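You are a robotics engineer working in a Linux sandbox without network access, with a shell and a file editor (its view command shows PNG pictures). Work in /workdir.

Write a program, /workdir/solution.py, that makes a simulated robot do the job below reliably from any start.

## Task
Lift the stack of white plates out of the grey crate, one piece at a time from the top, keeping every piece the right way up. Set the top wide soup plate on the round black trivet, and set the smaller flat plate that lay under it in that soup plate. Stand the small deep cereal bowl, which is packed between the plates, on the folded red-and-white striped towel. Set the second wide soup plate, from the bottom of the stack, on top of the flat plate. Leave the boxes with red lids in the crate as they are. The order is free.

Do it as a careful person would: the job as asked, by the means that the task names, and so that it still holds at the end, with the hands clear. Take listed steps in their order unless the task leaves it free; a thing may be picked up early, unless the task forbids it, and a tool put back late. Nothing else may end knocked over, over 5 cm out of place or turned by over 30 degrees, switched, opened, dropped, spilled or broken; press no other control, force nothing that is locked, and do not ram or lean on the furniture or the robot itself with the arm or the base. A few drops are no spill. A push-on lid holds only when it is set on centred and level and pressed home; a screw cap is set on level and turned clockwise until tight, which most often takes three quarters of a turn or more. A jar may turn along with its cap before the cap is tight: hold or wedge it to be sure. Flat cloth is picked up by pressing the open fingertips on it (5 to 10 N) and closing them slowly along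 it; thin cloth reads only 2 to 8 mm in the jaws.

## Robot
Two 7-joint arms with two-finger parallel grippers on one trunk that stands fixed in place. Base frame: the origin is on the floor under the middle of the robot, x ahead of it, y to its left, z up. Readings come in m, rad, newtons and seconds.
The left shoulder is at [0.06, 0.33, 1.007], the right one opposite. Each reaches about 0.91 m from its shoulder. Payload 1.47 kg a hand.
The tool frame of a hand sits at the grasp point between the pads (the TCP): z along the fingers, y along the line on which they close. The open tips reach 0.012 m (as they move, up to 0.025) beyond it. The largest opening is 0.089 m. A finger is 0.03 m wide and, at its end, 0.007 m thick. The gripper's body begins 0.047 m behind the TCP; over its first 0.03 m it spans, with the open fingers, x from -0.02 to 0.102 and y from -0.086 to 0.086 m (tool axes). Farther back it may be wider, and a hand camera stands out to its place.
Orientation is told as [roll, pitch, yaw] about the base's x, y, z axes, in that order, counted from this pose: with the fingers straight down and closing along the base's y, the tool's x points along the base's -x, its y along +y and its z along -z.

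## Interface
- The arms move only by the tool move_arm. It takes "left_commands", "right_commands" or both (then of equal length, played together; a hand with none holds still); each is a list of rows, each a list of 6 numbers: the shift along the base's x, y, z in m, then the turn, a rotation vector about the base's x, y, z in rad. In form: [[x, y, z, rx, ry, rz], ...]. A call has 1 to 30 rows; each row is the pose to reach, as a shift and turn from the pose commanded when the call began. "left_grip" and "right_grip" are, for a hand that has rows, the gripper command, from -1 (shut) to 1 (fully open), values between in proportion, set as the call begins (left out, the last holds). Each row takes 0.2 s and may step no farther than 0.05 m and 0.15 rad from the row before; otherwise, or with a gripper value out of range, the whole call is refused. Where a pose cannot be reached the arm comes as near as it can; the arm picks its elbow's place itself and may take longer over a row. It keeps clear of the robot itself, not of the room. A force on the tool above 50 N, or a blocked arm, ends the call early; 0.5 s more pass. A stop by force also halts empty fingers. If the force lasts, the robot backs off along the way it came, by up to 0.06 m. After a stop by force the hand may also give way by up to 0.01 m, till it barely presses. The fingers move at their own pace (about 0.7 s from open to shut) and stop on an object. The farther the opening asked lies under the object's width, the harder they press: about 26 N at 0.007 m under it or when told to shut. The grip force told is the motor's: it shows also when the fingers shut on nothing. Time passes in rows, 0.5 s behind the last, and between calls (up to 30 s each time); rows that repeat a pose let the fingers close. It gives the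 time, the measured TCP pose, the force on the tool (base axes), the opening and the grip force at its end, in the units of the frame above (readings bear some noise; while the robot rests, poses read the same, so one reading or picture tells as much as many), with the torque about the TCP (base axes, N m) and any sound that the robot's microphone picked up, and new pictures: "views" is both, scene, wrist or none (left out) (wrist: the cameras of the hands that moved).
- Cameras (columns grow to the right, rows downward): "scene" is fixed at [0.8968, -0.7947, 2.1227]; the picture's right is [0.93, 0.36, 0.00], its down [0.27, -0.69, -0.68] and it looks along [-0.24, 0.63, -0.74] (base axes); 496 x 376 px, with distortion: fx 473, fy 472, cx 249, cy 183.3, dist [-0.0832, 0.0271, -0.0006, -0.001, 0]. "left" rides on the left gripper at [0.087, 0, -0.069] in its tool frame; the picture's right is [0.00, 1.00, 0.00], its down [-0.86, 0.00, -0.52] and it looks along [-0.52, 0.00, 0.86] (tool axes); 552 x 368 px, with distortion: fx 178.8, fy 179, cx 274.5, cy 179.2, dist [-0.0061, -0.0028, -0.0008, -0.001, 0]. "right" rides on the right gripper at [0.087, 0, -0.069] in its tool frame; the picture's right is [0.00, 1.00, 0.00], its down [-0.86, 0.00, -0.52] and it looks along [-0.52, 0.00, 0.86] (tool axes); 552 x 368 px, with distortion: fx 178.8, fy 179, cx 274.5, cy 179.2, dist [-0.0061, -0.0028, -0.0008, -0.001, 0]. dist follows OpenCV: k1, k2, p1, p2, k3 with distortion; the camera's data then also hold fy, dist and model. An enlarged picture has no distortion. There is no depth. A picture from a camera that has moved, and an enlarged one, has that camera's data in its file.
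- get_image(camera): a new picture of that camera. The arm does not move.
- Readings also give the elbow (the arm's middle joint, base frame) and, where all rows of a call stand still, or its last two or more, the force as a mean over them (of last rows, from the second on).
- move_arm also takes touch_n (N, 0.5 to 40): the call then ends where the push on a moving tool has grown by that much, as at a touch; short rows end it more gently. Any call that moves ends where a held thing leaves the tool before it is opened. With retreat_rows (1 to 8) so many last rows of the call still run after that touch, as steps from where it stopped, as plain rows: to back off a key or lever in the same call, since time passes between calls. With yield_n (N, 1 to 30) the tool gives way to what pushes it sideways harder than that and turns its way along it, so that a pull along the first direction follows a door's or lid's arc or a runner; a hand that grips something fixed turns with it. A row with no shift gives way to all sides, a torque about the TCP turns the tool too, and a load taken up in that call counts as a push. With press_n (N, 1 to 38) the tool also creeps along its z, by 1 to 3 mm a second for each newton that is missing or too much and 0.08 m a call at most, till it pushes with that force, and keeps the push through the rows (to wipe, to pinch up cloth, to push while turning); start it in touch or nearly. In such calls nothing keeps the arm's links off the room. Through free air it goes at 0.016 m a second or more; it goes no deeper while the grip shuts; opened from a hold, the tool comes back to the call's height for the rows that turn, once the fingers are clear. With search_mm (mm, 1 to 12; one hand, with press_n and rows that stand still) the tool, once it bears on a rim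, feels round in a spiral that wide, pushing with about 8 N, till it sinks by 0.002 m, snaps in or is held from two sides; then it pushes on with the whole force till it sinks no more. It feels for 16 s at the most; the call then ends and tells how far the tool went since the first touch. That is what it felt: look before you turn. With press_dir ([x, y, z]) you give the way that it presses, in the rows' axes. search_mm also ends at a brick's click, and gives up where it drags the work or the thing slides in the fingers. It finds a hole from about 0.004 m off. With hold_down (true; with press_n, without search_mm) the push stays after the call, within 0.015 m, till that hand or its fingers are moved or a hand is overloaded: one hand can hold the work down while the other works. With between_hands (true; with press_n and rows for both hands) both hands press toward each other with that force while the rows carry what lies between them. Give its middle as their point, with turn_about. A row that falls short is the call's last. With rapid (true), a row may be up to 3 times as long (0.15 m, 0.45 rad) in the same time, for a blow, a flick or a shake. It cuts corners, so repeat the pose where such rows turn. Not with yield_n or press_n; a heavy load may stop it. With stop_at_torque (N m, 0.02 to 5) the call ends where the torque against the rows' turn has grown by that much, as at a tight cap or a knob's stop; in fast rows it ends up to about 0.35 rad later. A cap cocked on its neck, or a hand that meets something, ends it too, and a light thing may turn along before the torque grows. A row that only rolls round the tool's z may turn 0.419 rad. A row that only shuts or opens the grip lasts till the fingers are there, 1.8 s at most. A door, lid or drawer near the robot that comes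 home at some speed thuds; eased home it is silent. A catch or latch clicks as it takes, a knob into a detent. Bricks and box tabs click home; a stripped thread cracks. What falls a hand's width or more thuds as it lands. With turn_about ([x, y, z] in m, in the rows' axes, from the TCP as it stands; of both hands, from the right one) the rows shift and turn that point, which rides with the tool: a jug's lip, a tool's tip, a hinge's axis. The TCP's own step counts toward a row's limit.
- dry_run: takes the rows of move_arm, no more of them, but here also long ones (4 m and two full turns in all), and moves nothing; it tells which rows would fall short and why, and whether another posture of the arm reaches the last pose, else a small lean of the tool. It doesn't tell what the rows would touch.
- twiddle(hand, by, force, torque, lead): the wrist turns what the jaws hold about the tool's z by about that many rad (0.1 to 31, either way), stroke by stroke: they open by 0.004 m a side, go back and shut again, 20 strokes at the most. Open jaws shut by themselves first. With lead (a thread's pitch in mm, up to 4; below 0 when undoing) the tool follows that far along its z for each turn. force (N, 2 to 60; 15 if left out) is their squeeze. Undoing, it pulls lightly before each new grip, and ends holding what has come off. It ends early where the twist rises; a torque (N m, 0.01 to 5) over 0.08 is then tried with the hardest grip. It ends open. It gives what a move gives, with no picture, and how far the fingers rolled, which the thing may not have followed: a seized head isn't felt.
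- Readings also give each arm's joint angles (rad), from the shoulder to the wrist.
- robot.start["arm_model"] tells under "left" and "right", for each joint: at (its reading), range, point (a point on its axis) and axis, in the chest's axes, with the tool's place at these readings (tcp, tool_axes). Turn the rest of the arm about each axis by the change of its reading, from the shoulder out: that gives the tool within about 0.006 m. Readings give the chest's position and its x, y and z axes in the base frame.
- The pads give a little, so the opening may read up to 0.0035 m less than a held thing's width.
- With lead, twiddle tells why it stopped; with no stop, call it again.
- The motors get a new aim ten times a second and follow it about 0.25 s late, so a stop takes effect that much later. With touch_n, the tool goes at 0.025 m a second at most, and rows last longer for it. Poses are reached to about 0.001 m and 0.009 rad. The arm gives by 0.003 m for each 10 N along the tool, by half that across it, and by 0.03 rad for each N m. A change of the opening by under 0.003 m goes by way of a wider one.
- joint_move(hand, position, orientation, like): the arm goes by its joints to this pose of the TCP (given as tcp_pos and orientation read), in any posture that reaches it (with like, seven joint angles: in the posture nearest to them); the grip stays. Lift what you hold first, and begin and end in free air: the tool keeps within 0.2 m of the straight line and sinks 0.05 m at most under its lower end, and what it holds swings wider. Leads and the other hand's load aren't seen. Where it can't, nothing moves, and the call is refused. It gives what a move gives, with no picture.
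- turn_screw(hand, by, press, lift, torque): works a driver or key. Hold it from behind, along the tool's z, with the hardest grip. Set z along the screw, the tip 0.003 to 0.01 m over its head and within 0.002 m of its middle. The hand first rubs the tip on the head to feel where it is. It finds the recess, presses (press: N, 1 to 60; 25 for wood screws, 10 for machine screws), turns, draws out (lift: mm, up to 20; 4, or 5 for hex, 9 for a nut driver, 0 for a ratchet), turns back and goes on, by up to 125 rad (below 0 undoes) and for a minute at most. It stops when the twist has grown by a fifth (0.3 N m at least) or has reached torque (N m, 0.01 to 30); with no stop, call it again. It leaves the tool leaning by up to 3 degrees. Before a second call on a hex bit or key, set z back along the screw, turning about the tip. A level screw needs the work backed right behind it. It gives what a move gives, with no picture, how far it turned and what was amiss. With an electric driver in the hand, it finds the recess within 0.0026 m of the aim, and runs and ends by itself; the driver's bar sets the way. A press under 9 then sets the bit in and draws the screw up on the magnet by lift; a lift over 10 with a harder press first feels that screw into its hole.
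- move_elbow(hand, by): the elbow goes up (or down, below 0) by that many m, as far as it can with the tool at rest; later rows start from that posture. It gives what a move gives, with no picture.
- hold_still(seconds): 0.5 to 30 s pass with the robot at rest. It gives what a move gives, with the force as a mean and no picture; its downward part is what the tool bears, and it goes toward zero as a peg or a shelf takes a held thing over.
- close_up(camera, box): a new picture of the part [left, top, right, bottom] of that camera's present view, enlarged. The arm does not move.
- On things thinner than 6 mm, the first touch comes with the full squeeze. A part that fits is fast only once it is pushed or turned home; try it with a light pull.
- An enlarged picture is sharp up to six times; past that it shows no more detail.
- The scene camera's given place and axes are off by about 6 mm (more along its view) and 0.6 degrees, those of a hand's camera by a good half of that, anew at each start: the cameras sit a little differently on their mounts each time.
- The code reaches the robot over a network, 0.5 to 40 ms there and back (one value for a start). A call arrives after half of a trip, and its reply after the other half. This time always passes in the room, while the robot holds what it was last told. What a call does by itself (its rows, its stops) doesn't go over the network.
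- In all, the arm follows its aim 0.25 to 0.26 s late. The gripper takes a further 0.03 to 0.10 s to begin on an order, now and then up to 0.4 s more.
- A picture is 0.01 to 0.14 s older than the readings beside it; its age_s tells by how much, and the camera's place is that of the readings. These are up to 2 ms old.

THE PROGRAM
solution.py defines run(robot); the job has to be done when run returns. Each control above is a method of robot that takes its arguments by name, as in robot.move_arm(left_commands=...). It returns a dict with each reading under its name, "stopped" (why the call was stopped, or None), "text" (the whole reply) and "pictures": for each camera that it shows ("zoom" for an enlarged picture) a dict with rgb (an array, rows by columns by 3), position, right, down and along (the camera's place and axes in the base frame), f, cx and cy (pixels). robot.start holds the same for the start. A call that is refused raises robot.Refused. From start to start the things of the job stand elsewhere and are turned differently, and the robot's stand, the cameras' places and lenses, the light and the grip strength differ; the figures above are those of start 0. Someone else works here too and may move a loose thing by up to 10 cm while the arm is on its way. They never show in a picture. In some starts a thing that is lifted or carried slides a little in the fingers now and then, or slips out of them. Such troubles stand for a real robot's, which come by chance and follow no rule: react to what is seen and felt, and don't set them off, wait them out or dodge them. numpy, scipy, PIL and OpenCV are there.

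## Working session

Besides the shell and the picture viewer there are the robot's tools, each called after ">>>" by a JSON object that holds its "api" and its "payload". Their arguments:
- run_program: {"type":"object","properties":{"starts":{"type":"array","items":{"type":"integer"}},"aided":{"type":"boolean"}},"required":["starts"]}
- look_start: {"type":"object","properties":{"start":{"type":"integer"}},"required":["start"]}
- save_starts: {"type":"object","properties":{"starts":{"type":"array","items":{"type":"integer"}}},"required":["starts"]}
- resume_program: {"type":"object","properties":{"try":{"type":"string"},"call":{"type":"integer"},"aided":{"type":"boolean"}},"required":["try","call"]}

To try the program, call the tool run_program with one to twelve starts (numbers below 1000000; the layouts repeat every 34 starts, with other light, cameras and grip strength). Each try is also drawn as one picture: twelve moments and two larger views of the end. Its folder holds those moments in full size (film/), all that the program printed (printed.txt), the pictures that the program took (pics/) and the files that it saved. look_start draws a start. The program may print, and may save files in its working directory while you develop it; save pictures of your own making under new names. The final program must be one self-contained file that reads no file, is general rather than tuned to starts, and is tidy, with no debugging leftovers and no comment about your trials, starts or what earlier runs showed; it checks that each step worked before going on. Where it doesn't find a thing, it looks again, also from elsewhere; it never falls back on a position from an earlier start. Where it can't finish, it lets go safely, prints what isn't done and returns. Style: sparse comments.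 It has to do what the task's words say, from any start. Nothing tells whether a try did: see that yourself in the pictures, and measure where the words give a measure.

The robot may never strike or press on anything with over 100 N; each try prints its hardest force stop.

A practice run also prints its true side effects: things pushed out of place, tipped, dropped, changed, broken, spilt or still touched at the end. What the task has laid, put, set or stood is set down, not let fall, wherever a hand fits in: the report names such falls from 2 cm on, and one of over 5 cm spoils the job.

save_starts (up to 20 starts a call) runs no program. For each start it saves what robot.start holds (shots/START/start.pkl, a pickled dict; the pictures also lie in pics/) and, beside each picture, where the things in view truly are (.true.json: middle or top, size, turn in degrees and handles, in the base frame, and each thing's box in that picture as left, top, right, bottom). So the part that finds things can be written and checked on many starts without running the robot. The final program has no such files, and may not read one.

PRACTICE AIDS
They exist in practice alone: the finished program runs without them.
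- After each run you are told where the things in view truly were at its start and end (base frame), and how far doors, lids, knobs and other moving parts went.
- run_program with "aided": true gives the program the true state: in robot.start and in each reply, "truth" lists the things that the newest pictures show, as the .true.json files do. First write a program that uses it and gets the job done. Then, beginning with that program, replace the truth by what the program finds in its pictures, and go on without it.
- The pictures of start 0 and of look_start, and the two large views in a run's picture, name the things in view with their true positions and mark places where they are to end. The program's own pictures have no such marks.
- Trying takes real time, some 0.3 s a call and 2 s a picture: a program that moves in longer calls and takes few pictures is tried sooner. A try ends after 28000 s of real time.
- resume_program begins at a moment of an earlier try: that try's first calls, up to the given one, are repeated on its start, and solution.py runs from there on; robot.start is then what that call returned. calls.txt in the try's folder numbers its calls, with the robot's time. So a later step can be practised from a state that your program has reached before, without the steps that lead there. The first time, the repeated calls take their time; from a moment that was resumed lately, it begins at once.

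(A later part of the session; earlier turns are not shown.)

```bash
cd /workdir; sed -n 1,480p job.py
```

```text
"""Unpack the crate: plates onto the trivet with the left hand, the bowl onto the towel with the right."""
from contextlib import suppress
from dataclasses import dataclass, field

import cv2
import numpy as np
from scipy.spatial.transform import Rotation

rad = np.radians
UP = np.array([0.0, 0.0, 1.0])
LEVEL = np.array([1.0, 1.0, 0.0])
FINGERS_DOWN = np.diag([-1.0, 1.0, -1.0])

COUNTER = 0.91
MAT_TOP = COUNTER + 0.018
CRATE_SIZE = (0.40, 0.30)
CRATE_TOP = COUNTER + 0.17
TRIVET_RADIUS = 0.09
WORK_AREA = np.array([0.8, 0.05, COUNTER])

OPEN = 0.0888
TIP = 0.0247
REACH = 0.625


class Retry(Exception):
    """A step went wrong, but can be begun again."""


class GiveUp(Exception):
    """The job cannot be finished."""


# ---------------------------------------------------------------- geometry

def unit(v):
    return v / np.maximum(np.linalg.norm(v, axis=-1, keepdims=True), 1e-12)


def turn(vector):
    return Rotation.from_rotvec(vector).as_matrix()


def heading(angle):
    return np.array([np.cos(angle), np.sin(angle), 0.0])


def apart(a, b):
    return np.linalg.norm((a - b) * LEVEL)


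@dataclass
class Pose:
    at: np.ndarray
    axes: np.ndarray = field(default_factory=lambda: np.eye(3))

    def __matmul__(self, other):
        return Pose(self.place(other.at), self.axes @ other.axes)

    def __add__(self, shift):
        return Pose(self.at + shift, self.axes)

    def inverse(self):
        return Pose(-self.at @ self.axes, self.axes.T)

    def place(self, points):
        return self.at + np.asarray(points) @ self.axes.T

    def way_to(self, other):
        return np.r_[other.at - self.at, Rotation.from_matrix(other.axes @ self.axes.T).as_rotvec()]

    def distance(self, other):
        way = self.way_to(other)
        return max(np.linalg.norm(way[:3]), np.linalg.norm(way[3:]) / 8)

    @property
    def z(self):
        return self.axes[:, 2]

    @property
    def tilt(self):
        return np.arccos(min(self.z[2], 1.0))


def wall_axes(azimuth, slope):
    """Down along a wall that falls toward the middle, and its normal on the inner side."""
    out = heading(azimuth)
    return -np.cos(slope) * out - np.sin(slope) * UP, -np.sin(slope) * out + np.cos(slope) * UP


def tool_axes(y, z):
    return np.column_stack([np.cross(y, z), y, z])


def lookout(camera, bearing, down):
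    """Hand pose that puts its camera there, looking that way (degrees)."""
    z, _ = wall_axes(rad(bearing + 180), rad(down - 31))
    axes = tool_axes(heading(rad(bearing - 90)), z)
    return Pose(np.array(camera) - axes @ (0.087, 0, -0.069), axes)


@dataclass
class Block:
    """An obstacle on the counter: a box with rounded upright edges, its pose at the top."""
    pose: Pose
    radius: float
    half: tuple = (0.0, 0.0)

    def clearance(self, centres, radii):
        local = self.pose.inverse().place(centres)
        side = np.abs(local[:, :2]) - self.half
        side = np.linalg.norm(np.maximum(side, 0), axis=1) + np.minimum(side.max(1), 0) - self.radius
        outside = np.hypot(np.maximum(side, 0), np.maximum(local[:, 2], 0))
        return (outside + np.minimum(np.maximum(side, local[:, 2]), 0) - radii).min()


# ---------------------------------------------------------------- vision

def sample(image, uv):
    rows = uv.reshape(-1, uv.shape[-2], 2).astype(np.float32)
    found = cv2.remap(image, rows, None, cv2.INTER_LINEAR, borderMode=cv2.BORDER_REPLICATE)
    return found.reshape(uv.shape[:-1] + image.shape[2:])


class View:
    """A picture with its camera."""

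    def __init__(self, picture):
        axes = np.column_stack([picture['right'], picture['down'], picture['along']])
        self.pose = Pose(np.array(picture['position'], float), axes)
        self.focal = np.array([picture['f'], picture.get('fy', picture['f'])], float)
        self.centre = np.array([picture['cx'], picture['cy']], float)
        self.dist = picture.get('dist', (0, 0, 0, 0, 0))
        self.rgb = cv2.GaussianBlur(picture['rgb'].astype(np.float32), (0, 0), 0.8)
        grey = self.rgb.mean(2)
        self.light = np.log(grey + 0.3 * grey.mean())
        self.slope = np.dstack([cv2.Scharr(self.light, -1, 1, 0), cv2.Scharr(self.light, -1, 0, 1)]) / 32
        self.free = np.pad(np.ones(np.subtract(grey.shape, 6), np.uint8), 3)

    def project(self, points):
        local = (points - self.pose.at) @ self.pose.axes
        x, y = np.moveaxis(np.clip(local[..., :2] / np.maximum(local[..., 2:], 1e-3), -2, 2), -1, 0)
        k1, k2, p1, p2, k3 = self.dist
        r2 = x * x + y * y
        k = 1 + r2 * (k1 + r2 * (k2 + r2 * k3))
        return self.centre + self.focal * np.stack([x * k + 2 * p1 * x * y + p2 * (r2 + 2 * x * x),
                                                    y * k + p1 * (r2 + 2 * y * y) + 2 * p2 * x * y], -1)

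    def hide(self, points):
        """Leave out what lies behind the convex hull of these points."""
        hull = cv2.convexHull(np.round(self.project(points)).astype(np.int32))
        cv2.fillConvexPoly(self.free, hull, 0)
        cv2.polylines(self.free, [hull], True, 0, 4)

    def trace(self, outline, pose):
        """Pixels of an outline, the directions to its darker side, and pixels per metre."""
        points = pose.place(outline.points)
        uv = self.project(points)
        along = unit(self.project(pose.place(outline.points + 1e-4 * outline.tangents)) - uv)
        side = np.sign((self.pose.at - pose.at) @ pose.z) if outline.flat else 1
        out = side * along[:, ::-1] * (-1, 1)
        scale = self.focal[0] / np.maximum((points - self.pose.at) @ self.pose.z, 0.02)
        return uv + out * scale[:, None] * outline.bead, out, np.median(scale)

    def edges(self, uv, out, reach):
        """For each pixel: how far along out the picture darkens, and how far to trust that (0 to 1)."""
        steps = np.arange(-reach, reach + 0.1, 0.5)
        line = uv[:, None] + steps[:, None] * out[:, None]
        slope = sample(self.slope, line)
        fall = -(slope * out[:, None]).sum(-1)
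        fall[(fall < 0.9 * np.linalg.norm(slope, axis=-1)) | (sample(self.free, line) == 0)] = 0
        inner = fall[:, 1:-1]
        peak = (inner >= fall[:, :-2]) & (inner > fall[:, 2:])
        best = 1 + np.argmax(peak * np.sqrt(inner) * (1 - 0.6 * (steps[1:-1] / reach) ** 2), 1)
        rows = np.arange(len(uv))
        a, b, c = (fall[rows, best + k] for k in (-1, 0, 1))
        offset = steps[best] + 0.25 * np.clip((a - c) / np.minimum(a - 2 * b + c, -1e-9), -1, 1)
        return offset, peak[rows, best - 1] * b * b / (b * b + 0.012 ** 2) / (1 + (2.5 * offset / reach) ** 2)

    def share(self, outline, pose, reach=3):
        """How much of the outline's unhidden part shows as an edge."""
        uv, out, _ = self.trace(outline, pose)
        return self.edges(uv, out, reach)[1].sum() / max(sample(self.free, uv).sum(), 0.45 * len(uv))


@dataclass
class Outline:
    """Edge points, brighter on the left of their tangents; bead is the radius of a rounded edge."""
    points: np.ndarray
    tangents: np.ndarray
    bead: float = 0.0
    flat: bool = True


def ring(radius, sign=1, bead=0.0):
    out = np.array([heading(a) for a in np.arange(120) * np.pi / 60])
    return Outline((radius - bead) * out, sign * np.cross(UP, out), bead)


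def straight_edges(ends, flat=True):
    points = [np.linspace(a, b, 20)[2:-2] for a, b in ends]
    return Outline(np.vstack(points), np.vstack([unit(np.gradient(p, axis=0)) for p in points]), flat=flat)


def crate_outline():
    ends = []
    for inset, order in ((0.0, 1), (0.01, -1)):
        corners = np.array([[1, 1, 0], [-1, 1, 0], [-1, -1, 0], [1, -1, 0]])[::order]
        corners = corners * np.r_[np.divide(CRATE_SIZE, 2) - inset, 0]
        ends += zip(corners, np.roll(corners, -1, 0))
    return straight_edges(ends)


def finger_outline():
    """Silhouette edges of the open fingers, in the tool frame."""
    one = np.array([[(-12.5, 0.3, 12), (12.5, 0.3, 12)], [(-15.2, 0.3, -23), (-15.2, 0.3, 10)],
                    [(15.3, 7.2, 10.5), (15.3, 7.2, -4.5)], [(15.3, 3.2, 10.9), (15.3, 6.5, 10.9)]])
    one = one / 1000 + (0, OPEN / 2, 0)
    return straight_edges([*one, *(one * (1, -1, 1))[:, ::-1]], flat=False)


def plane(centre, span, z, step):
    ticks = np.arange(-round(span / step), round(span / step) + 1) * step
    x, y = np.meshgrid(centre[0] + ticks, centre[1] + ticks)
    return np.dstack([x, y, np.full_like(x, z)])


def search(views, outline, centre, span, heights, yaw=0.0, count=3, step=0.003):
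    """The level poses within span of centre where the outline matches best, as (score, pose)."""
    axes = turn(yaw * UP)
    points, inward = outline.points @ axes.T, np.cross(UP, outline.tangents @ axes.T)
    half = int(abs(points).max() / step) + 2
    kernel = np.zeros((2 * half + 1, 2 * half + 1, 2), np.float32)
    np.add.at(kernel, tuple(np.round(points[:, 1::-1] / step).astype(int).T + half), inward[:, :2] / len(points))
    places, scores = [], []
    for z in heights:
        grid = plane(centre, span + half * step, z, step)
        total = 0
        for view in views:
            uv = view.project(grid)
            top = sample(view.light, uv)
            slope = np.dstack([cv2.Sobel(top, -1, 1, 0), cv2.Sobel(top, -1, 0, 1)]) / 8
            slope *= (sample(view.free, uv) / (np.linalg.norm(slope, axis=2) + 0.015))[..., None]
            match = sum(cv2.filter2D(slope[..., k], -1, kernel[..., k]) for k in (0, 1))
            total = total + (match + cv2.dilate(match, np.ones((3, 3)))) / (2 * len(views))
        places.append(grid[half:-half, half:-half])
        scores.append(total[half:-half, half:-half])
    places, scores = np.reshape(places, (-1, 3)), np.ravel(scores)
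    found = []
    for _ in range(count):
        best = scores.argmax()
        found.append((scores[best], Pose(places[best], axes)))
        scores[np.linalg.norm(places - places[best], axis=1) < 0.03] = -1
    return found


LOOSE = (0.02, 0.02, 0.02, 0.08, 0.08, 0.001)
LYING = (0.02, 0.02, 0.001, 0.001, 0.001, 0.05)


def fit(views, outline, pose, spread=LOOSE, first=0.008):
    """Snap an outline onto the edges near it; spread tells how freely it may shift and turn."""
    def moved(x):
        return Pose(pose.at + x[:3], turn(x[3:]) @ pose.axes)

    x = np.zeros(6)
    for reach in np.geomspace(first, 0.001, 7):
        normal = np.diag(np.power(spread, -2.0))
        pull = -normal @ x
        for view in views:
            uv, out, scale = view.trace(outline, moved(x))
            offset, trust = view.edges(uv, out, np.ceil(max(3, reach * scale)))
            moves = np.array([((view.trace(outline, moved(x + 1e-5 * k))[0] - uv) * out).sum(1) / 1e-5
                              for k in np.eye(6)])
            normal += (moves * trust) @ moves.T
            pull += (moves * trust) @ offset
        x += np.linalg.solve(normal, pull)
    return moved(x)


def share(views, outline, pose):
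    return np.mean([view.share(outline, pose) for view in views])


def best_fit(views, outline, seeds, least, plausible=None, **options):
    """The plausible fit that the views bear out best, or None if under least."""
    fits = list(filter(plausible, (fit(views, outline, seed, **options) for seed in seeds)))
    shares = [share(views, outline, pose) for pose in fits]
    return fits[np.argmax(shares)] if fits and max(shares) >= least else None


def find_rim(views, outline, centre, span, heights, taken=None):
    """The best rim near centre, at about these heights, and not at the place that is taken; or None."""
    def plausible(pose):
        if taken and apart(pose.at, taken.at) < 0.17 and pose.at[2] < CRATE_TOP:
            return False
        return (min(heights) - 0.012 < pose.at[2] < max(heights) + 0.012 and pose.tilt < 0.5
                and max(view.share(outline, pose) for view in views) > 0.6)

    places = [pose.at for _, pose in search(views, outline, centre, span, heights, count=5)]
    for tilt in (0.0, 0.2):
        leans = [turn(tilt * heading(a)) for a in np.arange(6 if tilt else 1) * np.pi / 3]
        seeds = [Pose(at, lean) for at in places for lean in leans]
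        rim = best_fit(views, outline, seeds, 0.55, plausible, first=0.02 if tilt else 0.008)
        if rim:
            return rim
    return None


def find_round(view, outline, centre, span, height):
    """A round thing that lies level with its edge at this height, or None."""
    seeds = [pose for _, pose in search([view], outline, centre, span, [height])]
    seeds += [seeds[0] + 0.01 * heading(a) for a in np.arange(6) * np.pi / 3]
    return best_fit([view], outline, seeds, 0.55, spread=LYING, first=0.005)


def find_crate(views, centre):
    outline = crate_outline()
    found = [search(views, outline, centre, 0.1, [CRATE_TOP], yaw, 1)[0] for yaw in rad(np.arange(-90, 90, 3))]
    return best_fit(views, outline, [max(found, key=lambda f: f[0])[1]], 0.3, spread=LYING)


def find_towel(view, centre, span, least=0.45):
    """The middle of the patch of thin red stripes on white, or None."""
    step = 0.003
    grid = plane(centre, span + 0.1, MAT_TOP, step)
    uv = view.project(grid)
    red, green, blue = np.moveaxis(sample(view.rgb, uv) + 5, -1, 0)
    free = sample(view.free, uv)
    stripes = cv2.morphologyEx(np.log(red / green), cv2.MORPH_TOPHAT, np.ones((9, 9))) > 0.17
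    stripes &= (red > 1.2 * blue) & (cv2.dilate(green, np.ones((9, 9))) > 1.3 * green)
    patch = cv2.morphologyEx(stripes * free, cv2.MORPH_CLOSE, np.ones((15, 15)))
    disc = cv2.getStructuringElement(cv2.MORPH_ELLIPSE, (55, 55)).astype(np.float32)
    score = cv2.filter2D(free * (1.5 * patch - 0.5), -1, disc / disc.sum())
    if score.max() < least:
        return None
    return Pose(grid[score > score.max() - 0.01].mean(0))


def find_bottle(view):
    """The green bottle as an obstacle, from where its foot meets the counter; None if there is none."""
    red, green, blue = np.moveaxis(view.rgb, -1, 0)
    mask = (green > 1.3 * np.maximum(red, blue) + 4) * view.free
    grid = plane(WORK_AREA, 0.7, COUNTER + 0.013, 0.003)
    count, labels, stats, _ = cv2.connectedComponentsWithStats(sample(mask, view.project(grid)))
    areas = stats[1:, cv2.CC_STAT_AREA]
    if count < 2 or areas.max() < 300:
        return None
    away = unit((grid[labels == 1 + areas.argmax()].mean(0) - view.pose.at) * LEVEL)
    points = grid[np.isin(labels, 1 + np.flatnonzero(areas > 60))] - view.pose.at * LEVEL
    depth = (points @ away)[abs(points @ np.cross(UP, away)) < 0.02].min()
    return Block(Pose(view.pose.at * LEVEL + (depth + 0.028) * away + (COUNTER + 0.225) * UP), 0.032)


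# ---------------------------------------------------------------- the crockery

@dataclass
class Ware:
    radius: float
    height: float    # of the rim over the foot
    foot: float      # radius
    slope: float     # of the wall under the rim
    lip: float       # from the rim to the middle of that wall, along its normal
    thickness: float
    opening: float   # of the jaws on the way in
    under: float     # room left under the wall on the way in
    bite: float      # how far the fingertips should go past the rim
    least_bite: float
    rise: float      # that takes it clear of the stack

    def __post_init__(self):
        self.outline = ring(self.radius, bead=0.0015)

    def grip(self, azimuth, skew, bite):
        """Hand pose that pinches the wall, in the frame of the rim."""
        down, normal = wall_axes(azimuth, self.slope)
        z = np.cos(skew) * down - np.sin(skew) * np.cross(UP, heading(azimuth))
        axes = tool_axes(normal, z)
        if skew and axes[2, 0] < 0:
            axes = tool_axes(-normal, z)
        edge = (self.radius - 0.0015) * heading(azimuth) + self.lip * normal
        return Pose(edge + (bite - 0.014) * down - (TIP - 0.014) * z, axes)

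    def body(self, rim):
        return rim.place(np.vstack([self.outline.points * 1.03, ring(self.foot).points - self.height * UP]))


SOUP = Ware(0.128, 0.046, 0.052, rad(35.5), 0.0017, 0.004, 0.022, 0.0035, 0.041, 0.032, 0.050)
FLAT = Ware(0.100, 0.019, 0.060, rad(23.0), -0.001, 0.004, 0.022, 0.006, 0.040, 0.026, 0.042)
BOWL = Ware(0.075, 0.066, 0.035, rad(76.0), 0.0007, 0.013, 0.034, 0.0105, 0.032, 0.022, 0.078)


@dataclass
class Piece:
    name: str
    ware: Ware
    rim: Pose = None
    support: Pose = None    # trivet, towel, or the rim of the soup plate on the trivet
    placed: bool = False    # set down by the hand
    done: bool = False      # and seen to sit right

    def block(self):
        return Block(Pose(self.rim.at), self.ware.radius)


# ---------------------------------------------------------------- the arms

# Spheres round the hand in the tool frame: x, y, z, radius.
HAND = np.array([[0, .018, -.03, .02], [0, -.018, -.03, .02], [0, .047, -.055, .022], [0, -.047, -.055, .022],
                 [0, .02, -.095, .042], [0, -.02, -.095, .042], [0, 0, -.14, .045], [0, 0, -.19, .05],
                 [0, 0, -.25, .06], [.087, 0, -.078, .03]])


class Arm:
    def __init__(self, robot, side, lookouts, folded, ready, stretched):
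        """folded and stretched are the arm's postures at its lookouts and at its ready pose."""
        self.robot, self.side = robot, side
        self.lookouts, self.folded, self.ready, self.stretched = lookouts, folded, ready, stretched
        start = robot.start
        self.shoulder = start['chest position'] + np.dot(start['arm_model'][side]['point'][0], start['chest axes'])
        self.camera_fix = Pose(np.zeros(3))
        self.holding = self.at_work = False
        self.read(start)

    def read(self, reply):
        axes = Rotation.from_euler('xyz', reply[f'{self.side}_orientation']).as_matrix() @ FINGERS_DOWN
        self.pose = Pose(np.array(reply[f'{self.side}_tcp_pos'], float), axes)
        self.width = reply[f'{self.side}_gripper_width']
        self.joints = np.array(reply[f'{self.side}_joint angles'])

    def send(self, rows, width=None, touch=None):
        options = {f'{self.side}_commands': np.asarray(rows, float).tolist()}
        if width is not None:
            options[f'{self.side}_grip'] = float(np.clip(2 * width / OPEN - 1, -1, 1))
        if touch:
            options['touch_n'] = touch
        reply = self.robot.move_arm(**options)
        self.read(reply)
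        if self.holding and self.width < 0.0015:
            self.holding = False
            raise Retry('it slipped out of the fingers')
        return reply

    def move(self, goal, step=0.04, swing=0.12, width=None, touch=None, slack=0.005):
        """Go straight to goal, or to within slack of it. With touch, tells whether something was felt."""
        while True:
            way, before = self.pose.way_to(goal), self.pose.distance(goal)
            count = int(max(np.linalg.norm(way[:3]) / step, np.linalg.norm(way[3:]) / swing)) + 1
            reply = self.send(np.outer(np.arange(1, count + 1)[:30] / count, way), width, touch)
            if reply['stopped']:
                if touch:
                    return True
                raise Retry(f'the {self.side} arm was stopped: {reply["stopped"]}')
            left = self.pose.distance(goal)
            if left < slack:
                return False
            if left > before - 0.002:
                raise Retry(f'the {self.side} arm falls short')

    def swing(self, goal, posture):
        """Go by the joints, so as to end in a known posture."""
        angles = Rotation.from_matrix(goal.axes @ FINGERS_DOWN).as_euler('xyz')
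        try:
            self.read(self.robot.joint_move(hand=self.side, position=goal.at.tolist(),
                                            orientation=angles.tolist(), like=posture))
        except self.robot.Refused:
            self.move(goal, slack=0.08)

    def grip(self, width, rows=1):
        self.send(np.zeros((rows, 6)), width)

    def look(self, box=None):
        if box is None:
            view = View(self.robot.get_image(camera=self.side)['pictures'][self.side])
        else:
            view = View(self.robot.close_up(camera=self.side, box=box)['pictures']['zoom'])
        view.pose = self.pose @ self.camera_fix @ self.pose.inverse() @ view.pose
        return view

    def see(self, box=None):
```

```bash
cd /workdir; sed -n 480,978p job.py
```

```text
    def see(self, box=None):
        """A picture with the hand itself left out."""
        view, w = self.look(box), self.width / 2
        tip = TIP - 0.0125 * (self.width / OPEN) ** 3
        pad = [(x, y, z) for x in (-.015, .015) for y, z in ((w, tip), (w + .007, tip), (w, -.03), (w + .016, -.025))]
        link = [(x, y, z) for x in (-.015, .015) for y, z in ((w, -.02), (w + .02, -.02), (.008, -.06), (.07, -.055))]
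        palm = [(.031, y, z) for y, z in ((.04, -.047), (-.04, -.047), (.06, -.07), (-.06, -.07))]
        for part in (pad, link, np.multiply(pad, (1, -1, 1)), np.multiply(link, (1, -1, 1)), palm):
            view.hide(self.pose.place(part))
        return view

    def see_close(self, centre, span):
        """An enlarged picture of the counter round centre."""
        view = self.look()
        uv = view.project(centre + ring(span).points)
        low = np.clip(uv.min(0), 0, np.subtract(view.free.shape[::-1], 100))
        high = np.clip(uv.max(0), low + 100, view.free.shape[::-1])
        return self.see(np.r_[low, high].astype(int).tolist())

    def unroll(self):
        model = self.robot.start['arm_model'][self.side]
        axis = np.dot(model['axis'][6], self.robot.start['chest axes'])
        self.move(Pose(self.pose.at, turn(-model['at'][6] * axis) @ self.pose.axes), swing=0.14, width=OPEN)

    def calibrate(self):
        """Find how the camera truly sits, from the open fingers seen against the wall."""
        outline = finger_outline()
        for bearing, down in ((0, -4), (15, -12), (-15, 4)):
            self.move(lookout(self.lookouts[0].at + (-0.1, 0, 0.15), bearing, down))
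            views = [self.look([166, 170, 386, 316])]
            seeds = [self.pose + self.pose.axes @ (x, 0, z) for x in (-.005, 0, .005) for z in (-.006, 0, .006)]
            seen = best_fit(views, outline, seeds, 0.75, spread=[0.004] * 3 + [0.005] * 3, first=0.006)
            if seen:
                self.camera_fix = seen.inverse() @ self.pose
                return
        print(f'The {self.side} camera could not be checked against the fingers.')

    def rise(self, height):
        if self.pose.at[2] < height:
            self.move(self.within_reach(self.pose + (height - self.pose.at[2]) * UP), slack=0.04)

    def advance(self):
        self.at_work = True
        for _ in range(3):
            self.swing(self.ready, self.stretched)
            if abs(self.joints - self.stretched).max() < 1.0:
                break

    def withdraw(self, index=0):
        """Rise clear of the counter and go to a lookout."""
        if self.at_work:
            self.rise(self.ready.at[2] - 0.04)
            self.move(self.ready, slack=0.06)
            self.at_work = False
        if self.pose.distance(self.lookouts[index]) > 0.01:
            self.swing(self.lookouts[index], self.folded)
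        if self.width < OPEN - 0.003:
            self.grip(OPEN)

    def wrist(self, pose):
        way = pose.at - 0.247 * pose.z - self.shoulder
        return way - 0.076 * unit(way - (way @ pose.z) * pose.z)

    def overreach(self, pose):
        return max(0.0, np.linalg.norm(self.wrist(pose)) - REACH)

    def within_reach(self, pose):
        inward = unit((self.shoulder - pose.at) * LEVEL)
        for _ in range(30):
            if not self.overreach(pose):
                break
            pose = pose + 0.005 * inward
        return pose

    def clearance(self, pose, blocks):
        """Least distance from hand and forearm to the blocks."""
        wrist = self.wrist(pose)
        length, along = min(np.linalg.norm(wrist), 0.648), unit(wrist)
        upper = (length ** 2 + 0.298 ** 2 - 0.351 ** 2) / (2 * length)
        elbow = upper * along + np.sqrt(max(0.298 ** 2 - upper ** 2, 0)) * unit(UP - along[2] * along)
        centres = np.vstack([pose.place(HAND[:, :3]), self.shoulder + np.linspace(wrist, elbow, 5)[:3]])
        radii = np.r_[HAND[:, 3], [0.06] * 3]
        return min(block.clearance(centres, radii) for block in blocks)

    def best_side(self, rim, grip_at, blocks, rise, preferred):
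        """The azimuth on a rim that is reached best, and what speaks against it."""
        def cost(azimuth):
            pose = rim @ grip_at(azimuth)
            return (10 * self.overreach(pose + rise * UP) + 10 * max(0, 0.025 - self.clearance(pose, blocks))
                    + 0.05 * abs(azimuth - facing - preferred))

        facing = np.arctan2(*(self.shoulder - rim.at)[1::-1])
        return min((cost(a), a) for a in facing + rad(np.arange(-100, 101, 4)))[::-1]


# ---------------------------------------------------------------- the job

@dataclass
class Hold:
    """How a piece sits in the fingers."""
    arm: Arm
    ware: Ware
    azimuth: float
    skew: float
    bite: float
    width: float = 0.0
    droop: float = 0.0

    def grip(self, azimuth):
        return self.ware.grip(azimuth, self.skew, self.bite)

    def approach(self, back):
        """The pose of the open hand, that far back from the grip, in the frame of the rim."""
        down, normal = wall_axes(self.azimuth, self.ware.slope)
        lift = (self.ware.opening - self.ware.thickness) / 2 - self.ware.under
        return self.grip(self.azimuth) + (lift * normal - back * down)

    def firm(self):
        return self.bite > self.ware.least_bite and self.droop < 0.015 and self.arm.width < self.width + 0.004


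class Job:
    def __init__(self, robot):
        self.refused = robot.Refused
        self.left = Arm(robot, 'left',
                        [lookout((0.42, 0.25, 1.42), -20, 50), lookout((0.31, 0.58, 1.43), -25, 56),
                         lookout((0.52, 0.36, 1.45), -25, 58), lookout((0.45, 0.10, 1.48), 0, 55)],
                        [0.4, -0.9, -0.15, 2.4, 0.0, 0.4, -0.1],
                        Pose(np.array([0.74, 0.2, 1.3]), tool_axes(*wall_axes(rad(160), rad(33))[::-1])),
                        [0.15, 0.25, 0.0, 1.3, 0.25, 0.7, 1.3])
        self.right = Arm(robot, 'right',
                         [lookout((0.40, -0.40, 1.45), 35, 48), lookout((0.50, -0.45, 1.48), 40, 52)],
                         [0.6, -1.0, -0.55, 2.2, 0.2, 0.8, -0.7],
                         lookout((0.70, -0.22, 1.42), 15, 85),
                         [0.15, 0.25, 0.0, 1.0, 0.1, 1.3, -0.1])
        self.top = Piece('the top soup plate', SOUP)
        self.flat = Piece('the flat plate', FLAT)
        self.bowl = Piece('the cereal bowl', BOWL)
        self.bottom = Piece('the second soup plate', SOUP)
        self.pieces = [self.top, self.flat, self.bowl, self.bottom]
        self.stack = self.crate = self.bottle = None

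    # ------------------------------------------------------------ finding

    def lookouts(self):
        """Pairs of pictures from the two hands, each pair from another side."""
        for left, right in ((0, 0), (2, 1), (3, 0), (1, 1)):
            self.right.withdraw(right)
            self.left.withdraw(left)
            yield self.left.see(), self.right.see()

    def survey(self):
        heights = np.arange(CRATE_TOP, CRATE_TOP + 0.2, 0.005)
        for views in self.lookouts():
            rims = [fit(views, SOUP.outline, pose) for _, pose in search(views, SOUP.outline, WORK_AREA, 0.36, heights)]
            rims = sorted((r for r in rims if share(views, SOUP.outline, r) > 0.35), key=lambda r: r.at[2])
            crate = rims and share(views, SOUP.outline, rims[-1]) > 0.5 and find_crate(views, rims[0].at)
            if crate:
                self.top.rim, self.stack = rims[-1], rims[0].at * LEVEL + rims[-1].at[2] * UP
                self.crate = Block(crate, 0.0, np.divide(CRATE_SIZE, 2))
                self.bottle = find_bottle(views[0])
                return
        raise GiveUp('the stack in its crate was not found')

    def find_piece(self, piece, views):
        """Look for a piece where it was last, then in the stack, then all round beside the crate."""
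        taken = piece is self.bottom and self.open_flat(views[0])
        low = np.arange(-0.065, 0.055, 0.005) + COUNTER + piece.ware.height
        high = np.arange(self.stack[2] - 0.04 if piece is self.top else CRATE_TOP, self.stack[2] + 0.02, 0.005)
        beside = self.stack + (0.05, 0.42, 0.0)
        tries = [(views, self.stack, 0.15, high), (views[:1], beside, 0.3, low), (views[1:], beside, 0.3, low)]
        if piece.rim and piece.rim.at[2] < CRATE_TOP:
            tries.insert(0, (views[:1], piece.rim.at, 0.12, low))
        elif piece.rim:
            tries.insert(0, (views, piece.rim.at, 0.12, piece.rim.at[2] + np.arange(-0.02, 0.021, 0.005)))
        for seen_in, centre, span, heights in tries:
            rim = find_rim(seen_in, piece.ware.outline, centre, span, heights, taken)
            if rim:
                return rim
        return None

    def open_flat(self, view):
        """The rim of the flat plate in its place, as long as no soup plate covers it."""
        rim = find_rim([view], FLAT.outline, self.top.rim.at, 0.12, [self.seat(self.flat).at[2]])
        return rim if rim and view.share(FLAT.outline, rim) > 0.75 else None

    def locate(self, piece):
        """Find a piece and what it goes on, from as many sides as it takes."""
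        rim = support = None
        if self.nested(piece):
            piece.support = self.top.rim
        for views in self.lookouts():
            rim = rim or self.find_piece(piece, views)
            if rim and piece.support and apart(rim.at, piece.support.at) < 0.12:
                support = piece.support
            support = support or self.find_support(piece, views[0])
            if rim and support:
                piece.rim, piece.support = rim, support
                return
        if not (rim and piece.support):
            raise GiveUp(f'the place for {piece.name} was not found' if rim else f'{piece.name} was not found')
        piece.rim = rim

    def nested(self, piece):
        return piece is self.flat or piece is self.bottom

    def neighbours(self, piece):
        """What stands round the place of a piece."""
        others = [self.top] if piece is self.bowl else [self.bowl]
        return [self.crate] + [self.bottle] * bool(self.bottle) + [p.block() for p in others if p.done]

    def obstacles(self, piece):
        ground = Block(Pose(min(COUNTER, piece.rim.at[2] - piece.ware.height) * UP), 2.0)
        return self.neighbours(piece) + [ground]

    def find_support(self, piece, view):
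        centre, span = (piece.support.at, 0.13) if piece.support else (WORK_AREA, 0.45)
        if piece is self.top:
            return find_round(view, ring(TRIVET_RADIUS, -1), centre, span, MAT_TOP - 0.002)
        if piece is self.bowl:
            return find_towel(view, centre, span)
        rim = find_round(view, SOUP.outline, centre, span, MAT_TOP + SOUP.height)
        self.top.rim = rim or self.top.rim
        return rim

    def clear_spot(self, piece, middle, margin):
        """The point nearest to middle where the piece keeps about that margin from its neighbours."""
        def cost(spot):
            room = min(b.clearance(spot[None] * LEVEL, piece.ware.radius) for b in self.neighbours(piece))
            return apart(spot, middle) + 5 * max(0, margin - room)

        return min(plane(middle, 0.018, middle[2], 0.002).reshape(-1, 3), key=cost)

    def seat(self, piece):
        """Where the rim of the piece is to end."""
        if self.nested(piece):
            return Pose(piece.support.at + (-0.0155 if piece is self.flat else 0.0165) * UP)
        return Pose(self.clear_spot(piece, piece.support.at * LEVEL + (MAT_TOP + piece.ware.height) * UP, 0.006))

    def measure(self, hold, views):
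        """See how far the held piece has slid or sagged; gives its rim."""
        ware, hand = hold.ware, hold.arm.pose
        down = wall_axes(0.0, ware.slope)[0]
        seeds = []
        for bite in np.arange(0.008, hold.bite + 0.02, 0.004):
            level = hand @ ware.grip(0.0, hold.skew, bite).inverse()
            tips = Pose(ware.radius * heading(0.0) + bite * down)
            for sag in rad(np.arange(-3, 43, 3)):
                seeds.append(level @ tips @ Pose(np.zeros(3), turn((0, -sag, 0))) @ tips.inverse())
        seeds.sort(key=lambda seed: -share(views, ware.outline, seed))
        rim = best_fit(views, ware.outline, seeds[:3], 0.3)
        level = hand @ hold.grip(0.0).inverse()
        if rim is None:
            return level
        pads = hand.place((0, 0, TIP - 0.014)) - rim.at
        edge = (ware.radius - 0.0015) * unit(pads - (pads @ rim.z) * rim.z)
        bite = (pads - edge) @ level.axes @ down + 0.014
        if abs(bite - hold.bite) > 0.004:
            hold.bite = float(np.clip(bite, 0.005, 0.06))
            level = hand @ hold.grip(0.0).inverse()
        hold.droop = max(0.0, ware.body(level)[:, 2].min() - ware.body(rim)[:, 2].min())
        return rim

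    # ------------------------------------------------------------ handling

    def plan_hold(self, piece):
        ware, blocks = piece.ware, self.obstacles(piece)
        arm = self.right if piece is self.bowl else self.left

        def side(rim, skew, rise, preferred):
            return arm.best_side(rim, lambda azimuth: ware.grip(azimuth, skew, ware.bite), blocks, rise, rad(preferred))

        def bowl_option(skew):
            azimuth, here = side(piece.rim, skew, 0.07, -30)
            return here + side(self.seat(piece), skew, 0.18, -30)[1] + 0.1 * skew, azimuth, skew

        if piece is self.bowl:
            _, azimuth, skew = min(map(bowl_option, rad(np.arange(25, 56, 5))))
        else:
            azimuth, skew = side(piece.rim, 0.0, 0.04, 20 if piece is self.top else -20)[0], 0.0
        pose = piece.rim @ ware.grip(azimuth, skew, ware.bite)
        if arm.clearance(pose, blocks) < -0.01 or arm.overreach(pose) > 0.03:
            raise GiveUp(f'there is no way to grip {piece.name} where it lies')
        return Hold(arm, ware, azimuth, skew, ware.bite)

    def aim(self, piece, hold):
        """Find the rim anew from close by, and how deep a grip there is room for."""
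        rim = best_fit([hold.arm.see()], piece.ware.outline, [piece.rim], 0.5, first=0.012)
        if rim is None or np.linalg.norm(rim.at - piece.rim.at) > 0.02:
            raise Retry('it is not where it was')
        piece.rim, hold.bite = rim, piece.ware.bite
        if piece is self.flat:
            hold.bite = np.clip(0.022 + (rim.at - self.stack) @ heading(hold.azimuth), 0.015, FLAT.bite)
        elif rim.at[2] < MAT_TOP + piece.ware.height - 0.005:
            hold.bite -= 0.008

    def grasp(self, piece, hold):
        arm, ware = hold.arm, hold.ware
        above = piece.rim @ hold.approach(hold.bite + 0.05) + 0.04 * UP
        if above.at[2] < CRATE_TOP + 0.1:
            arm.move(arm.within_reach(above + (CRATE_TOP + 0.15 - above.at[2]) * UP), slack=0.03)
        arm.move(arm.within_reach(above), width=ware.opening, slack=0.02)
        for gap in (0.015, 0.003):
            self.aim(piece, hold)
            arm.move(piece.rim @ hold.approach(hold.bite + gap), step=0.02)
        goal = piece.rim @ hold.approach(0)
        if arm.move(goal, step=0.004, touch=3.5):
            short = np.linalg.norm(goal.at - arm.pose.at)
            if short > 0.012:
                arm.move(piece.rim @ hold.approach(hold.bite + 0.03), step=0.01)
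                raise Retry('the fingers met something on the way in')
            hold.bite -= short
        arm.move(piece.rim @ hold.grip(hold.azimuth) + 0.001 * UP, width=ware.thickness + 0.007)
        arm.grip(0.0, rows=3)
        if not 0.002 < arm.width < ware.thickness + 0.0035:
            self.let_go(hold)
            raise Retry('the fingers did not close on the rim')
        arm.holding, hold.width = True, arm.width

    def draw_out(self, piece, hold):
        """Shift the flat plate on the bowl, so that it juts out far enough for a deep grip."""
        arm = hold.arm
        shift = (FLAT.bite - hold.bite) * heading(hold.azimuth)
        arm.move(arm.pose + 0.008 * UP, step=0.004)
        arm.move(arm.pose + shift, step=0.006)
        arm.move(arm.pose + -0.018 * UP, step=0.002, touch=2)
        self.let_go(hold)
        piece.rim += shift

    def pick(self, piece, hold):
        hold.arm.advance()
        self.grasp(piece, hold)
        for _ in range(2):
            if piece is self.flat and hold.bite < FLAT.bite - 0.007:
                self.draw_out(piece, hold)
                self.grasp(piece, hold)

    def tilted(self, piece, hold, azimuth):
        """The grip with the near edge raised, to leave room for the lower finger over a plate below."""
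        tilt = rad(13 if piece is self.flat else 6 if piece is self.bottom else 0)
        lean = (FLAT.radius if piece is self.flat else SOUP.foot) * np.sin(tilt)
        return Pose(lean * UP, turn(tilt * np.cross(heading(azimuth), UP))) @ hold.grip(azimuth)

    def carry_height(self, piece):
        return max(piece.rim.at[2] + piece.ware.rise, CRATE_TOP + piece.ware.height + 0.04)

    def lift(self, piece, hold, insist):
        """Lift the piece clear of the stack in two steps, seeing that it stays firm."""
        arm = hold.arm
        high = Pose(piece.rim.at * LEVEL + self.carry_height(piece) * UP)
        for goal, step in ((arm.pose + 0.035 * UP, 0.008), (high @ self.tilted(piece, hold, hold.azimuth), 0.02)):
            arm.move(arm.within_reach(goal), step, slack=0.04)
            self.measure(hold, [self.left.see(), self.right.see()])
            if not (hold.firm() or insist):
                raise Retry('it slid in the fingers')

    def carry(self, piece, hold):
        """Bring the piece close over its support, which is looked at anew on the way. Gives the grip's azimuth."""
        arm = hold.arm
        for rise in (self.carry_height(piece) - self.seat(piece).at[2], 0.11, 0.11, 0.11):
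            entry = Pose(self.clear_spot(piece, self.seat(piece).at, 0.018))
            azimuth, _ = arm.best_side(entry, lambda a: self.tilted(piece, hold, a), self.obstacles(piece), 0.15, rad(-28))
            goal = entry @ self.tilted(piece, hold, azimuth) + (rise + hold.droop) * UP
            arm.move(arm.within_reach(goal), step=0.025, slack=0.04)
            views = [self.left.see() if arm is self.left else self.left.see_close(entry.at, 0.22), self.right.see()]
            views[0].hide(hold.ware.body(self.measure(hold, views)))
            seen = self.find_support(piece, views[0])
            moved = seen and apart(seen.at, piece.support.at) > 0.012
            piece.support = seen or piece.support
            if rise == 0.11 and not moved:
                break
        arm.move(entry @ self.tilted(piece, hold, azimuth) + (0.025 + hold.droop) * UP, step=0.02, slack=0.015)
        return azimuth

    def set_down(self, hold, goal):
        arm = hold.arm
        if arm.pose.at[2] > goal.at[2] + 0.015 + hold.droop:
            arm.move(goal + (0.018 + hold.droop) * UP, step=0.01, slack=0.01)
        for _ in range(5):
            if not arm.move(goal + -0.022 * UP, step=0.003, touch=2.5):
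                raise Retry('there is nothing under it')
            if arm.pose.at[2] < goal.at[2] + 0.008:
                return
        if arm.pose.at[2] > goal.at[2] + 0.02:
            raise Retry('it does not go down')

    def put_back(self, piece, hold):
        """Set a held piece down where it was taken from, or failing that on whatever is under it."""
        arm = hold.arm
        goal = piece.rim @ hold.grip(hold.azimuth)
        try:
            if apart(arm.pose.at, goal.at) > 0.03:
                arm.rise(goal.at[2] + 0.1)
                arm.move(arm.within_reach(goal + 0.11 * UP), step=0.02, slack=0.04)
            self.set_down(hold, goal)
        except Retry:
            if arm.holding:
                arm.move(arm.pose + (COUNTER - arm.pose.at[2]) * UP, step=0.005, touch=4)
        self.let_go(hold)

    def let_go(self, hold):
        arm, ware = hold.arm, hold.ware
        down, normal = np.dot(wall_axes(0.0, ware.slope), (arm.pose @ hold.grip(0.0).inverse()).axes.T)
        arm.holding = False
        arm.grip(ware.thickness + 0.008, rows=2)
        arm.move(arm.pose + 0.003 * normal, width=ware.thickness + 0.016)
        arm.move(arm.pose + -(hold.bite + 0.02) * down, step=0.01)

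    def let_in(self, piece, hold, azimuth):
        """Let a tilted plate down into the one below over the lower finger, and draw that out along the wall."""
        arm, below, out = hold.arm, piece.support, heading(azimuth)

        def finger(point, slope, width, behind=0.0):
            down, normal = wall_axes(azimuth, slope)
            return Pose(point - (TIP - behind) * down + width / 2 * normal, tool_axes(normal, down))

        def over_wall(radius, gap):
            return below.at + radius * out + ((radius - SOUP.radius) * np.tan(SOUP.slope) + gap) * UP

        arm.holding = False
        edge = arm.pose.place((0, -arm.width / 2, TIP - hold.bite))
        arm.move(finger(edge, np.arcsin(-arm.pose.z[2]), 0.012, hold.bite), width=0.012)
        if piece is self.flat:
            arm.move(finger(edge, np.arcsin(-arm.pose.z[2]), 0.026, hold.bite), width=0.026)
            arm.move(finger(edge, rad(54), 0.026, hold.bite), swing=0.05)
            path = [(0.088, 0.022, 62, 0.026), (0.110, 0.020, 62, 0.026)]
        else:
            path = [(0.112, 0.020, 45, 0.016), (0.132, 0.018, 50, 0.016)]
        for radius, gap, slope, width in path:
            arm.move(finger(over_wall(radius, gap), rad(slope), width), step=0.003, swing=0.05, width=width)
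        arm.move(arm.pose + -0.03 * arm.pose.z, step=0.01)

    def level(self, piece, azimuth):
        """The flat plate follows the finger up the wall a little: slide it back with the fingertips."""
        arm, out = self.left, heading(azimuth)
        rim = best_fit([arm.see()], FLAT.outline, [piece.rim], 0.6, first=0.02)
        slide = -0.14 * rim.z @ out if rim else 0.0
        if 0.004 < slide < 0.03:
            brim = Pose(rim.at + 0.085 * out + 0.6 * slide * UP - TIP * arm.pose.z, arm.pose.axes)
            arm.move(brim + 0.016 * UP, width=0.0)
            if arm.move(brim + -0.015 * UP, step=0.003, touch=2):
                arm.move(arm.pose + -slide * (out + 0.75 * UP), step=0.0015, touch=5)
            arm.move(brim + 0.03 * UP)

    def transfer(self, piece, insist):
        hold, piece.placed = self.plan_hold(piece), False
        if piece is self.bowl:
            self.left.withdraw(1)
        try:
            self.pick(piece, hold)
            self.lift(piece, hold, insist)
            azimuth = self.carry(piece, hold)
            self.set_down(hold, self.seat(piece) @ self.tilted(piece, hold, azimuth))
        except (Retry, self.refused):
            if hold.arm.holding:
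                self.put_back(piece, hold)
            raise
        piece.rim, piece.placed = self.seat(piece), True
        if self.nested(piece):
            self.let_in(piece, hold, azimuth)
        else:
            self.let_go(hold)
        if piece is self.flat:
            self.level(piece, azimuth)

    def shift(self, piece):
        """Bring one piece to its place and see that it sits right, trying again where a step fails."""
        piece.done = False
        for attempt in range(9):
            try:
                self.locate(piece)
                seated = np.linalg.norm(piece.rim.at - self.seat(piece).at) < 0.03 and piece.rim.tilt < rad(12)
                if seated and (piece.placed or piece is self.flat or attempt > 4):
                    piece.done = True
                    return
                self.transfer(piece, insist=attempt >= 5)
            except Retry as error:
                print(f'Trying {piece.name} again: {error}.')
        raise GiveUp(f'{piece.name} could not be brought to its place')

    def run(self):
        try:
            for arm in (self.right, self.left):
                arm.unroll()
                arm.move(arm.lookouts[0], slack=0.05)
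                arm.calibrate()
            self.survey()
            for piece in self.pieces + [self.bowl]:
                self.shift(piece)
        except (GiveUp, Retry, self.refused) as error:
            print(f'Stopped: {error}. Not in place:', ', '.join(p.name for p in self.pieces if not p.done))
            for arm in (self.right, self.left):
                with suppress(Retry, self.refused):
                    if not arm.holding:
                        arm.withdraw()


def run(robot):
    Job(robot).run()
```

```bash
cd /workdir; mv fault.json /tmp/fault.json; ls runs | tail -15; sed -n 1,70p runs/028_start9*/trace.txt | cut -c1-230
```

```text
025_start24
025_start26
025_start31
025_start7
026_start29
027_start29
028_start10
028_start12
028_start14
028_start23
028_start26
028_start31
028_start47
028_start7
028_start9
2 7 r  [0.4339, -0.3767, 1.3468] F [0.1, 0.0, -0.2] T0.03 w 0.0886 q [ 0.6 -1.   0.2  0.8] 
       cereal b [0.75, -0.13, 1.129] t0 | folded t [0.616, 0.177, 0.918] t0 | side pla [0.75, -0.13, 1.168] t0 | striped  [0.75, -0.13, 1.113] t0 | striped  [0.759, -0.125, 1.188] t0 | trivet [0.915, 0.233, 0.919] t0
   ~ best_fit [0.4505, -0.3747, 1.4644] t55 [0.993] r0.047
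6 17 l  [0.4556, 0.2376, 1.3153] F [0.8, 0.0, 0.6] T0.05 w 0.0888 q [ 0.4 -0.9  0.   0.4] 
   ~ best_fit [0.4674, 0.2386, 1.4326] t55 [0.982] r0.047
9 23 r joint_move [0.4336, -0.3766, 1.3468] F [-0.4, 0.9, 0.2] T0.03 w 0.0886 q [ 0.6 -1.   0.2  0.8] 
10 25 l joint_move [0.4541, 0.237, 1.3152] F [-0.6, -1.0, 0.5] T0.02 w 0.0888 q [ 0.4 -0.9  0.   0.4] 
   ~ best_fit [0.7502, -0.126, 1.0833] t0 [0.478 0.481] r0.218
   ~ find_bottle [1.0619, 0.2315, 1.135] t0
   ~ survey stack [ 0.749 -0.127  1.212]
   ~ best_fit [0.7572, -0.1215, 1.2125] t0 [0.932 0.696] r0.127
   ~ best_fit [0.9151, 0.2346, 0.9267] t0 [0.892] r0.090
   ~ plan_hold az 167 skew 0
15 40 l joint_move [0.7403, 0.2, 1.3006] F [0.0, 0.6, -0.6] T0.03 w 0.0888 q [0.2 0.2 0.3 0.6] 
16 42 l grasp<pick [0.5783, -0.0801, 1.3003] F [0.4, -0.9, -0.4] T0.07 w 0.0217 q [ 0.7  0.2 -0.6  0.9] 
       oblong b [0.75, -0.13, 1.081] t0 | plastic  [0.75, -0.13, 0.995] t0 | square b [0.75, -0.13, 1.013] t0
   ~ best_fit [0.7591, -0.1231, 1.209] t0 [0.874] r0.127
18 44 l grasp<pick [0.6088, -0.0886, 1.2388] F [0.1, 0.0, 0.1] T0.03 w 0.0217 q [ 0.7  0.2 -0.7  0.8] 
   ~ best_fit [0.759, -0.1234, 1.2106] t0 [0.803] r0.127
20 44 l grasp<pick [0.618, -0.0909, 1.2333] F [0.4, 0.8, -0.3] T0.02 w 0.0217 q [ 0.7  0.2 -0.7  0.7] 
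21 47 l grasp<pick [0.6522, -0.0989, 1.2064] F [-0.5, -0.6, -0.5] T0.04 w 0.0217 q [ 0.6  0.4 -0.7  0.7] 
22 48 l grasp<pick [0.649, -0.0985, 1.2047] F [-0.6, -0.2, -1.0] T0.05 w 0.0108 q [ 0.6  0.3 -0.7  0.7] {'heard': 'pop, pop'}
23 50 l grip<grasp [0.6495, -0.0986, 1.2044] F [0.1, -0.5, -0.5] T0.39 w 0.0038 q [ 0.6  0.3 -0.7  0.7] {'heard': 'snap, snap'}
   ~ grasp bite 0.0410
24 52 l lift [0.6486, -0.0987, 1.2399] F [0.5, -0.5, -5.1] T0.60 w 0.0038 q [ 0.7  0.4 -0.6  0.8] 
       striped  [0.76, -0.126, 1.225] t0
   ~ best_fit [0.763, -0.1249, 1.2458] t0 [0.795 0.399] r0.127
   ~ measure bite 0.0359 droop 0.000
27 54 l lift [0.649, -0.0988, 1.2526] F [-0.2, 0.8, -5.6] T0.58 w 0.0038 q [ 0.7  0.4 -0.6  0.8] 
       striped  [0.76, -0.127, 1.238] t1
   ~ best_fit [0.7636, -0.1257, 1.2587] t1 [0.772 0.389] r0.127
   ~ measure bite 0.0359 droop 0.000
30 57 l carry [0.7017, 0.0519, 1.2565] F [0.8, 2.5, 0.5] T0.23 w 0.0 q [ 0.3  0.2 -0.2  0.5] {'heard': 'pop, pop', 'stopped in row 8 (left hand)': 'the held thing left the tool; the commanded pose is now the measured o'}
Trying the top soup plate again: it slipped out of the fingers.
31 59 l rise<withdraw [0.7006, 0.0479, 1.2577] F [0.4, 0.1, -0.2] T0.02 w 0.0 q [ 0.3  0.2 -0.2  0.6] {'heard': 'snap, snap'}
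32 60 l withdraw [0.7398, 0.2001, 1.3006] F [-0.5, -0.2, -0.3] T0.04 w 0.0 q [0.  0.2 0.2 0.6] 
33 62 l joint_move [0.4542, 0.2378, 1.3155] F [-0.9, 0.7, 0.1] T0.03 w 0.0 q [ 0.4 -0.9  0.   0.4] 
       cereal b [0.725, -0.044, 1.121] t14 | side pla [0.789, 0.122, 0.924] t4 | striped  [0.746, -0.089, 1.114] t21 | striped  [1.019, 0.123, 0.958] t13 | trivet [0.915, 0.234, 0.919] t0
   ~ best_fit None r0.127
   ~ best_fit None r0.127
   ~ best_fit None r0.127
   ~ best_fit None r0.127
   ~ best_fit [1.0169, 0.1271, 0.979] t13 [0.853] r0.127
   ~ best_fit None r0.090
37 75 r joint_move [0.5254, -0.4291, 1.3743] F [0.1, -0.1, -0.4] T0.01 w 0.0886 q [ 0.5 -0.4  0.7  1.2] 
38 77 l joint_move [0.5404, 0.3507, 1.3412] F [0.9, -0.3, -0.7] T0.04 w 0.0887 q [ 0.6 -0.6  0.2  0.7] 
   ~ best_fit None r0.090
41 79 r joint_move [0.4333, -0.3766, 1.3464] F [0.1, 0.7, -0.6] T0.03 w 0.0886 q [ 0.2 -0.9  0.6  0.9] 
42 81 l joint_move [0.4777, 0.0999, 1.3721] F [-0.6, -1.0, -0.4] T0.03 w 0.0887 q [-0.1 -0.6 -0.3  0.7] 
       oblong b [0.749, -0.108, 1.087] t21
   ~ best_fit None r0.090
45 83 r joint_move [0.5258, -0.4286, 1.3737] F [0.8, 0.7, 0.9] T0.03 w 0.0886 q [ 0.6 -0.5  0.7  1.1] 
46 86 l joint_move [0.3325, 0.5696, 1.3226] F [1.4, -0.1, -0.1] T0.02 w 0.0887 q [-0.6 -0.5  0.9  1.6] 
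   ~ best_fit None r0.090
   ~ plan_hold az 184 skew 0
49 90 l joint_move [0.7396, 0.1994, 1.3004] F [-0.3, 0.4, -0.1] T0.03 w 0.0887 q [0.1 0.2 0.3 0.6] 
50 92 l grasp<pick [0.8279, 0.1199, 1.2302] F [0.2, -1.2, 0.7] T0.04 w 0.0887 q [ 0.5  0.6 -0.3  0.4] 
51 93 l grasp<pick [0.829, 0.1172, 1.0341] F [-0.1, 0.1, -1.1] T0.02 w 0.0218 q [ 0.8  0.7 -0.4 -0.1] 
       dish soa [1.085, 0.269, 1.022] t0 | plastic  [0.749, -0.131, 0.995] t0 | square b [0.749, -0.131, 1.013] t0
   ~ best_fit [1.016, 0.1276, 0.9773] t12 [0.836] r0.127
53 95 l grasp<pick [0.8579, 0.1193, 0.981] F [-0.4, -1.1, 0.9] T0.02 w 0.0218 q [ 0.7  0.9 -0.3 -0.1] 
   ~ best_fit [1.0156, 0.1274, 0.9779] t12 [0.784] r0.127
55 96 l grasp<pick [0.8694, 0.119, 0.9743] F [0.5, 0.5, -0.3] T0.01 w 0.0218 q [ 0.6  1.  -0.3 -0.1] 
56 99 l grasp<pick [0.905, 0.1182, 0.9595] F [-0.3, -0.9, 0.7] T0.14 w 0.0218 q [ 0.5  1.1 -0.3  0. ] {'stopped in row 11 (left hand)': 'the force on the tool changed by as much as was asked; the commanded p'}
57 100 l grasp<pick [0.9028, 0.1175, 0.9553] F [0.3, 0.0, 2.8] T0.13 w 0.0103 q [ 0.5  1.1 -0.3  0. ] 
58 101 l grip<grasp [0.9023, 0.1171, 0.9532] F [-1.3, -1.0, 0.5] T0.21 w 0.0039 q [ 0.5  1.1 -0.3  0. ] 
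   ~ grasp bite 0.0358
59 103 l lift [0.9011, 0.1181, 0.9836] F [-2.9, -0.2, -5.9] T0.69 w 0.0039 q [ 0.5  1.  -0.3  0.1] 
       side pla [0.786, 0.121, 0.923] t4 | striped  [1.018, 0.125, 0.985] t11
       striped  [1.018, 0.125, 0.986] t11
```

```bash
cd /workdir; ls runs/028_start9 runs/028_start9/film; sed -n 24,36p runs/028_start9/calls.txt | cut -c1-250; grep -n "rise\|def carry_height" /tmp/job_v3.py | head -20
```

```text
runs/028_start9:
calls.txt
film
film.png
log.pkl
pics
printed.txt
solution.py
trace.txt

runs/028_start9/film:
00_0s.png
01_14s.png
02_36s.png
03_47s.png
04_64s.png
05_81s.png
06_101s.png
07_114s.png
08_137s.png
09_152s.png
10_183s.png
11_196s.png
24 51.6 s move_arm
25 51.6 s get_image
26 51.7 s get_image
27 53.5 s move_arm
28 53.6 s get_image
29 53.6 s get_image
30 57.2 s move_arm
31 58.6 s move_arm
32 60.3 s move_arm
33 62.5 s joint_move
34 63.9 s move_arm
35 63.9 s get_image
36 64.0 s get_image
507:    def rise(self, height):
521:            self.rise(self.ready.at[2] - 0.04)
554:    def best_side(self, rim, grip_at, blocks, rise, preferred):
558:            return (10 * self.overreach(pose + rise * UP) + 10 * max(0, 0.025 - self.clearance(pose, blocks))
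726:        def side(arm, rim, skew, rise, preferred):
727:            return arm.best_side(rim, lambda azimuth: ware.grip(azimuth, skew, ware.bite), blocks, rise, rad(preferred))
810:        for rise in (0.26, 0.11, 0.11, 0.11):
813:            goal = entry @ self.tilted(piece, hold, azimuth) + (rise + hold.droop * (rise < 0.2)) * UP
820:            if rise < 0.2 and not moved:
843:                arm.rise(goal.at[2] + 0.1)
```

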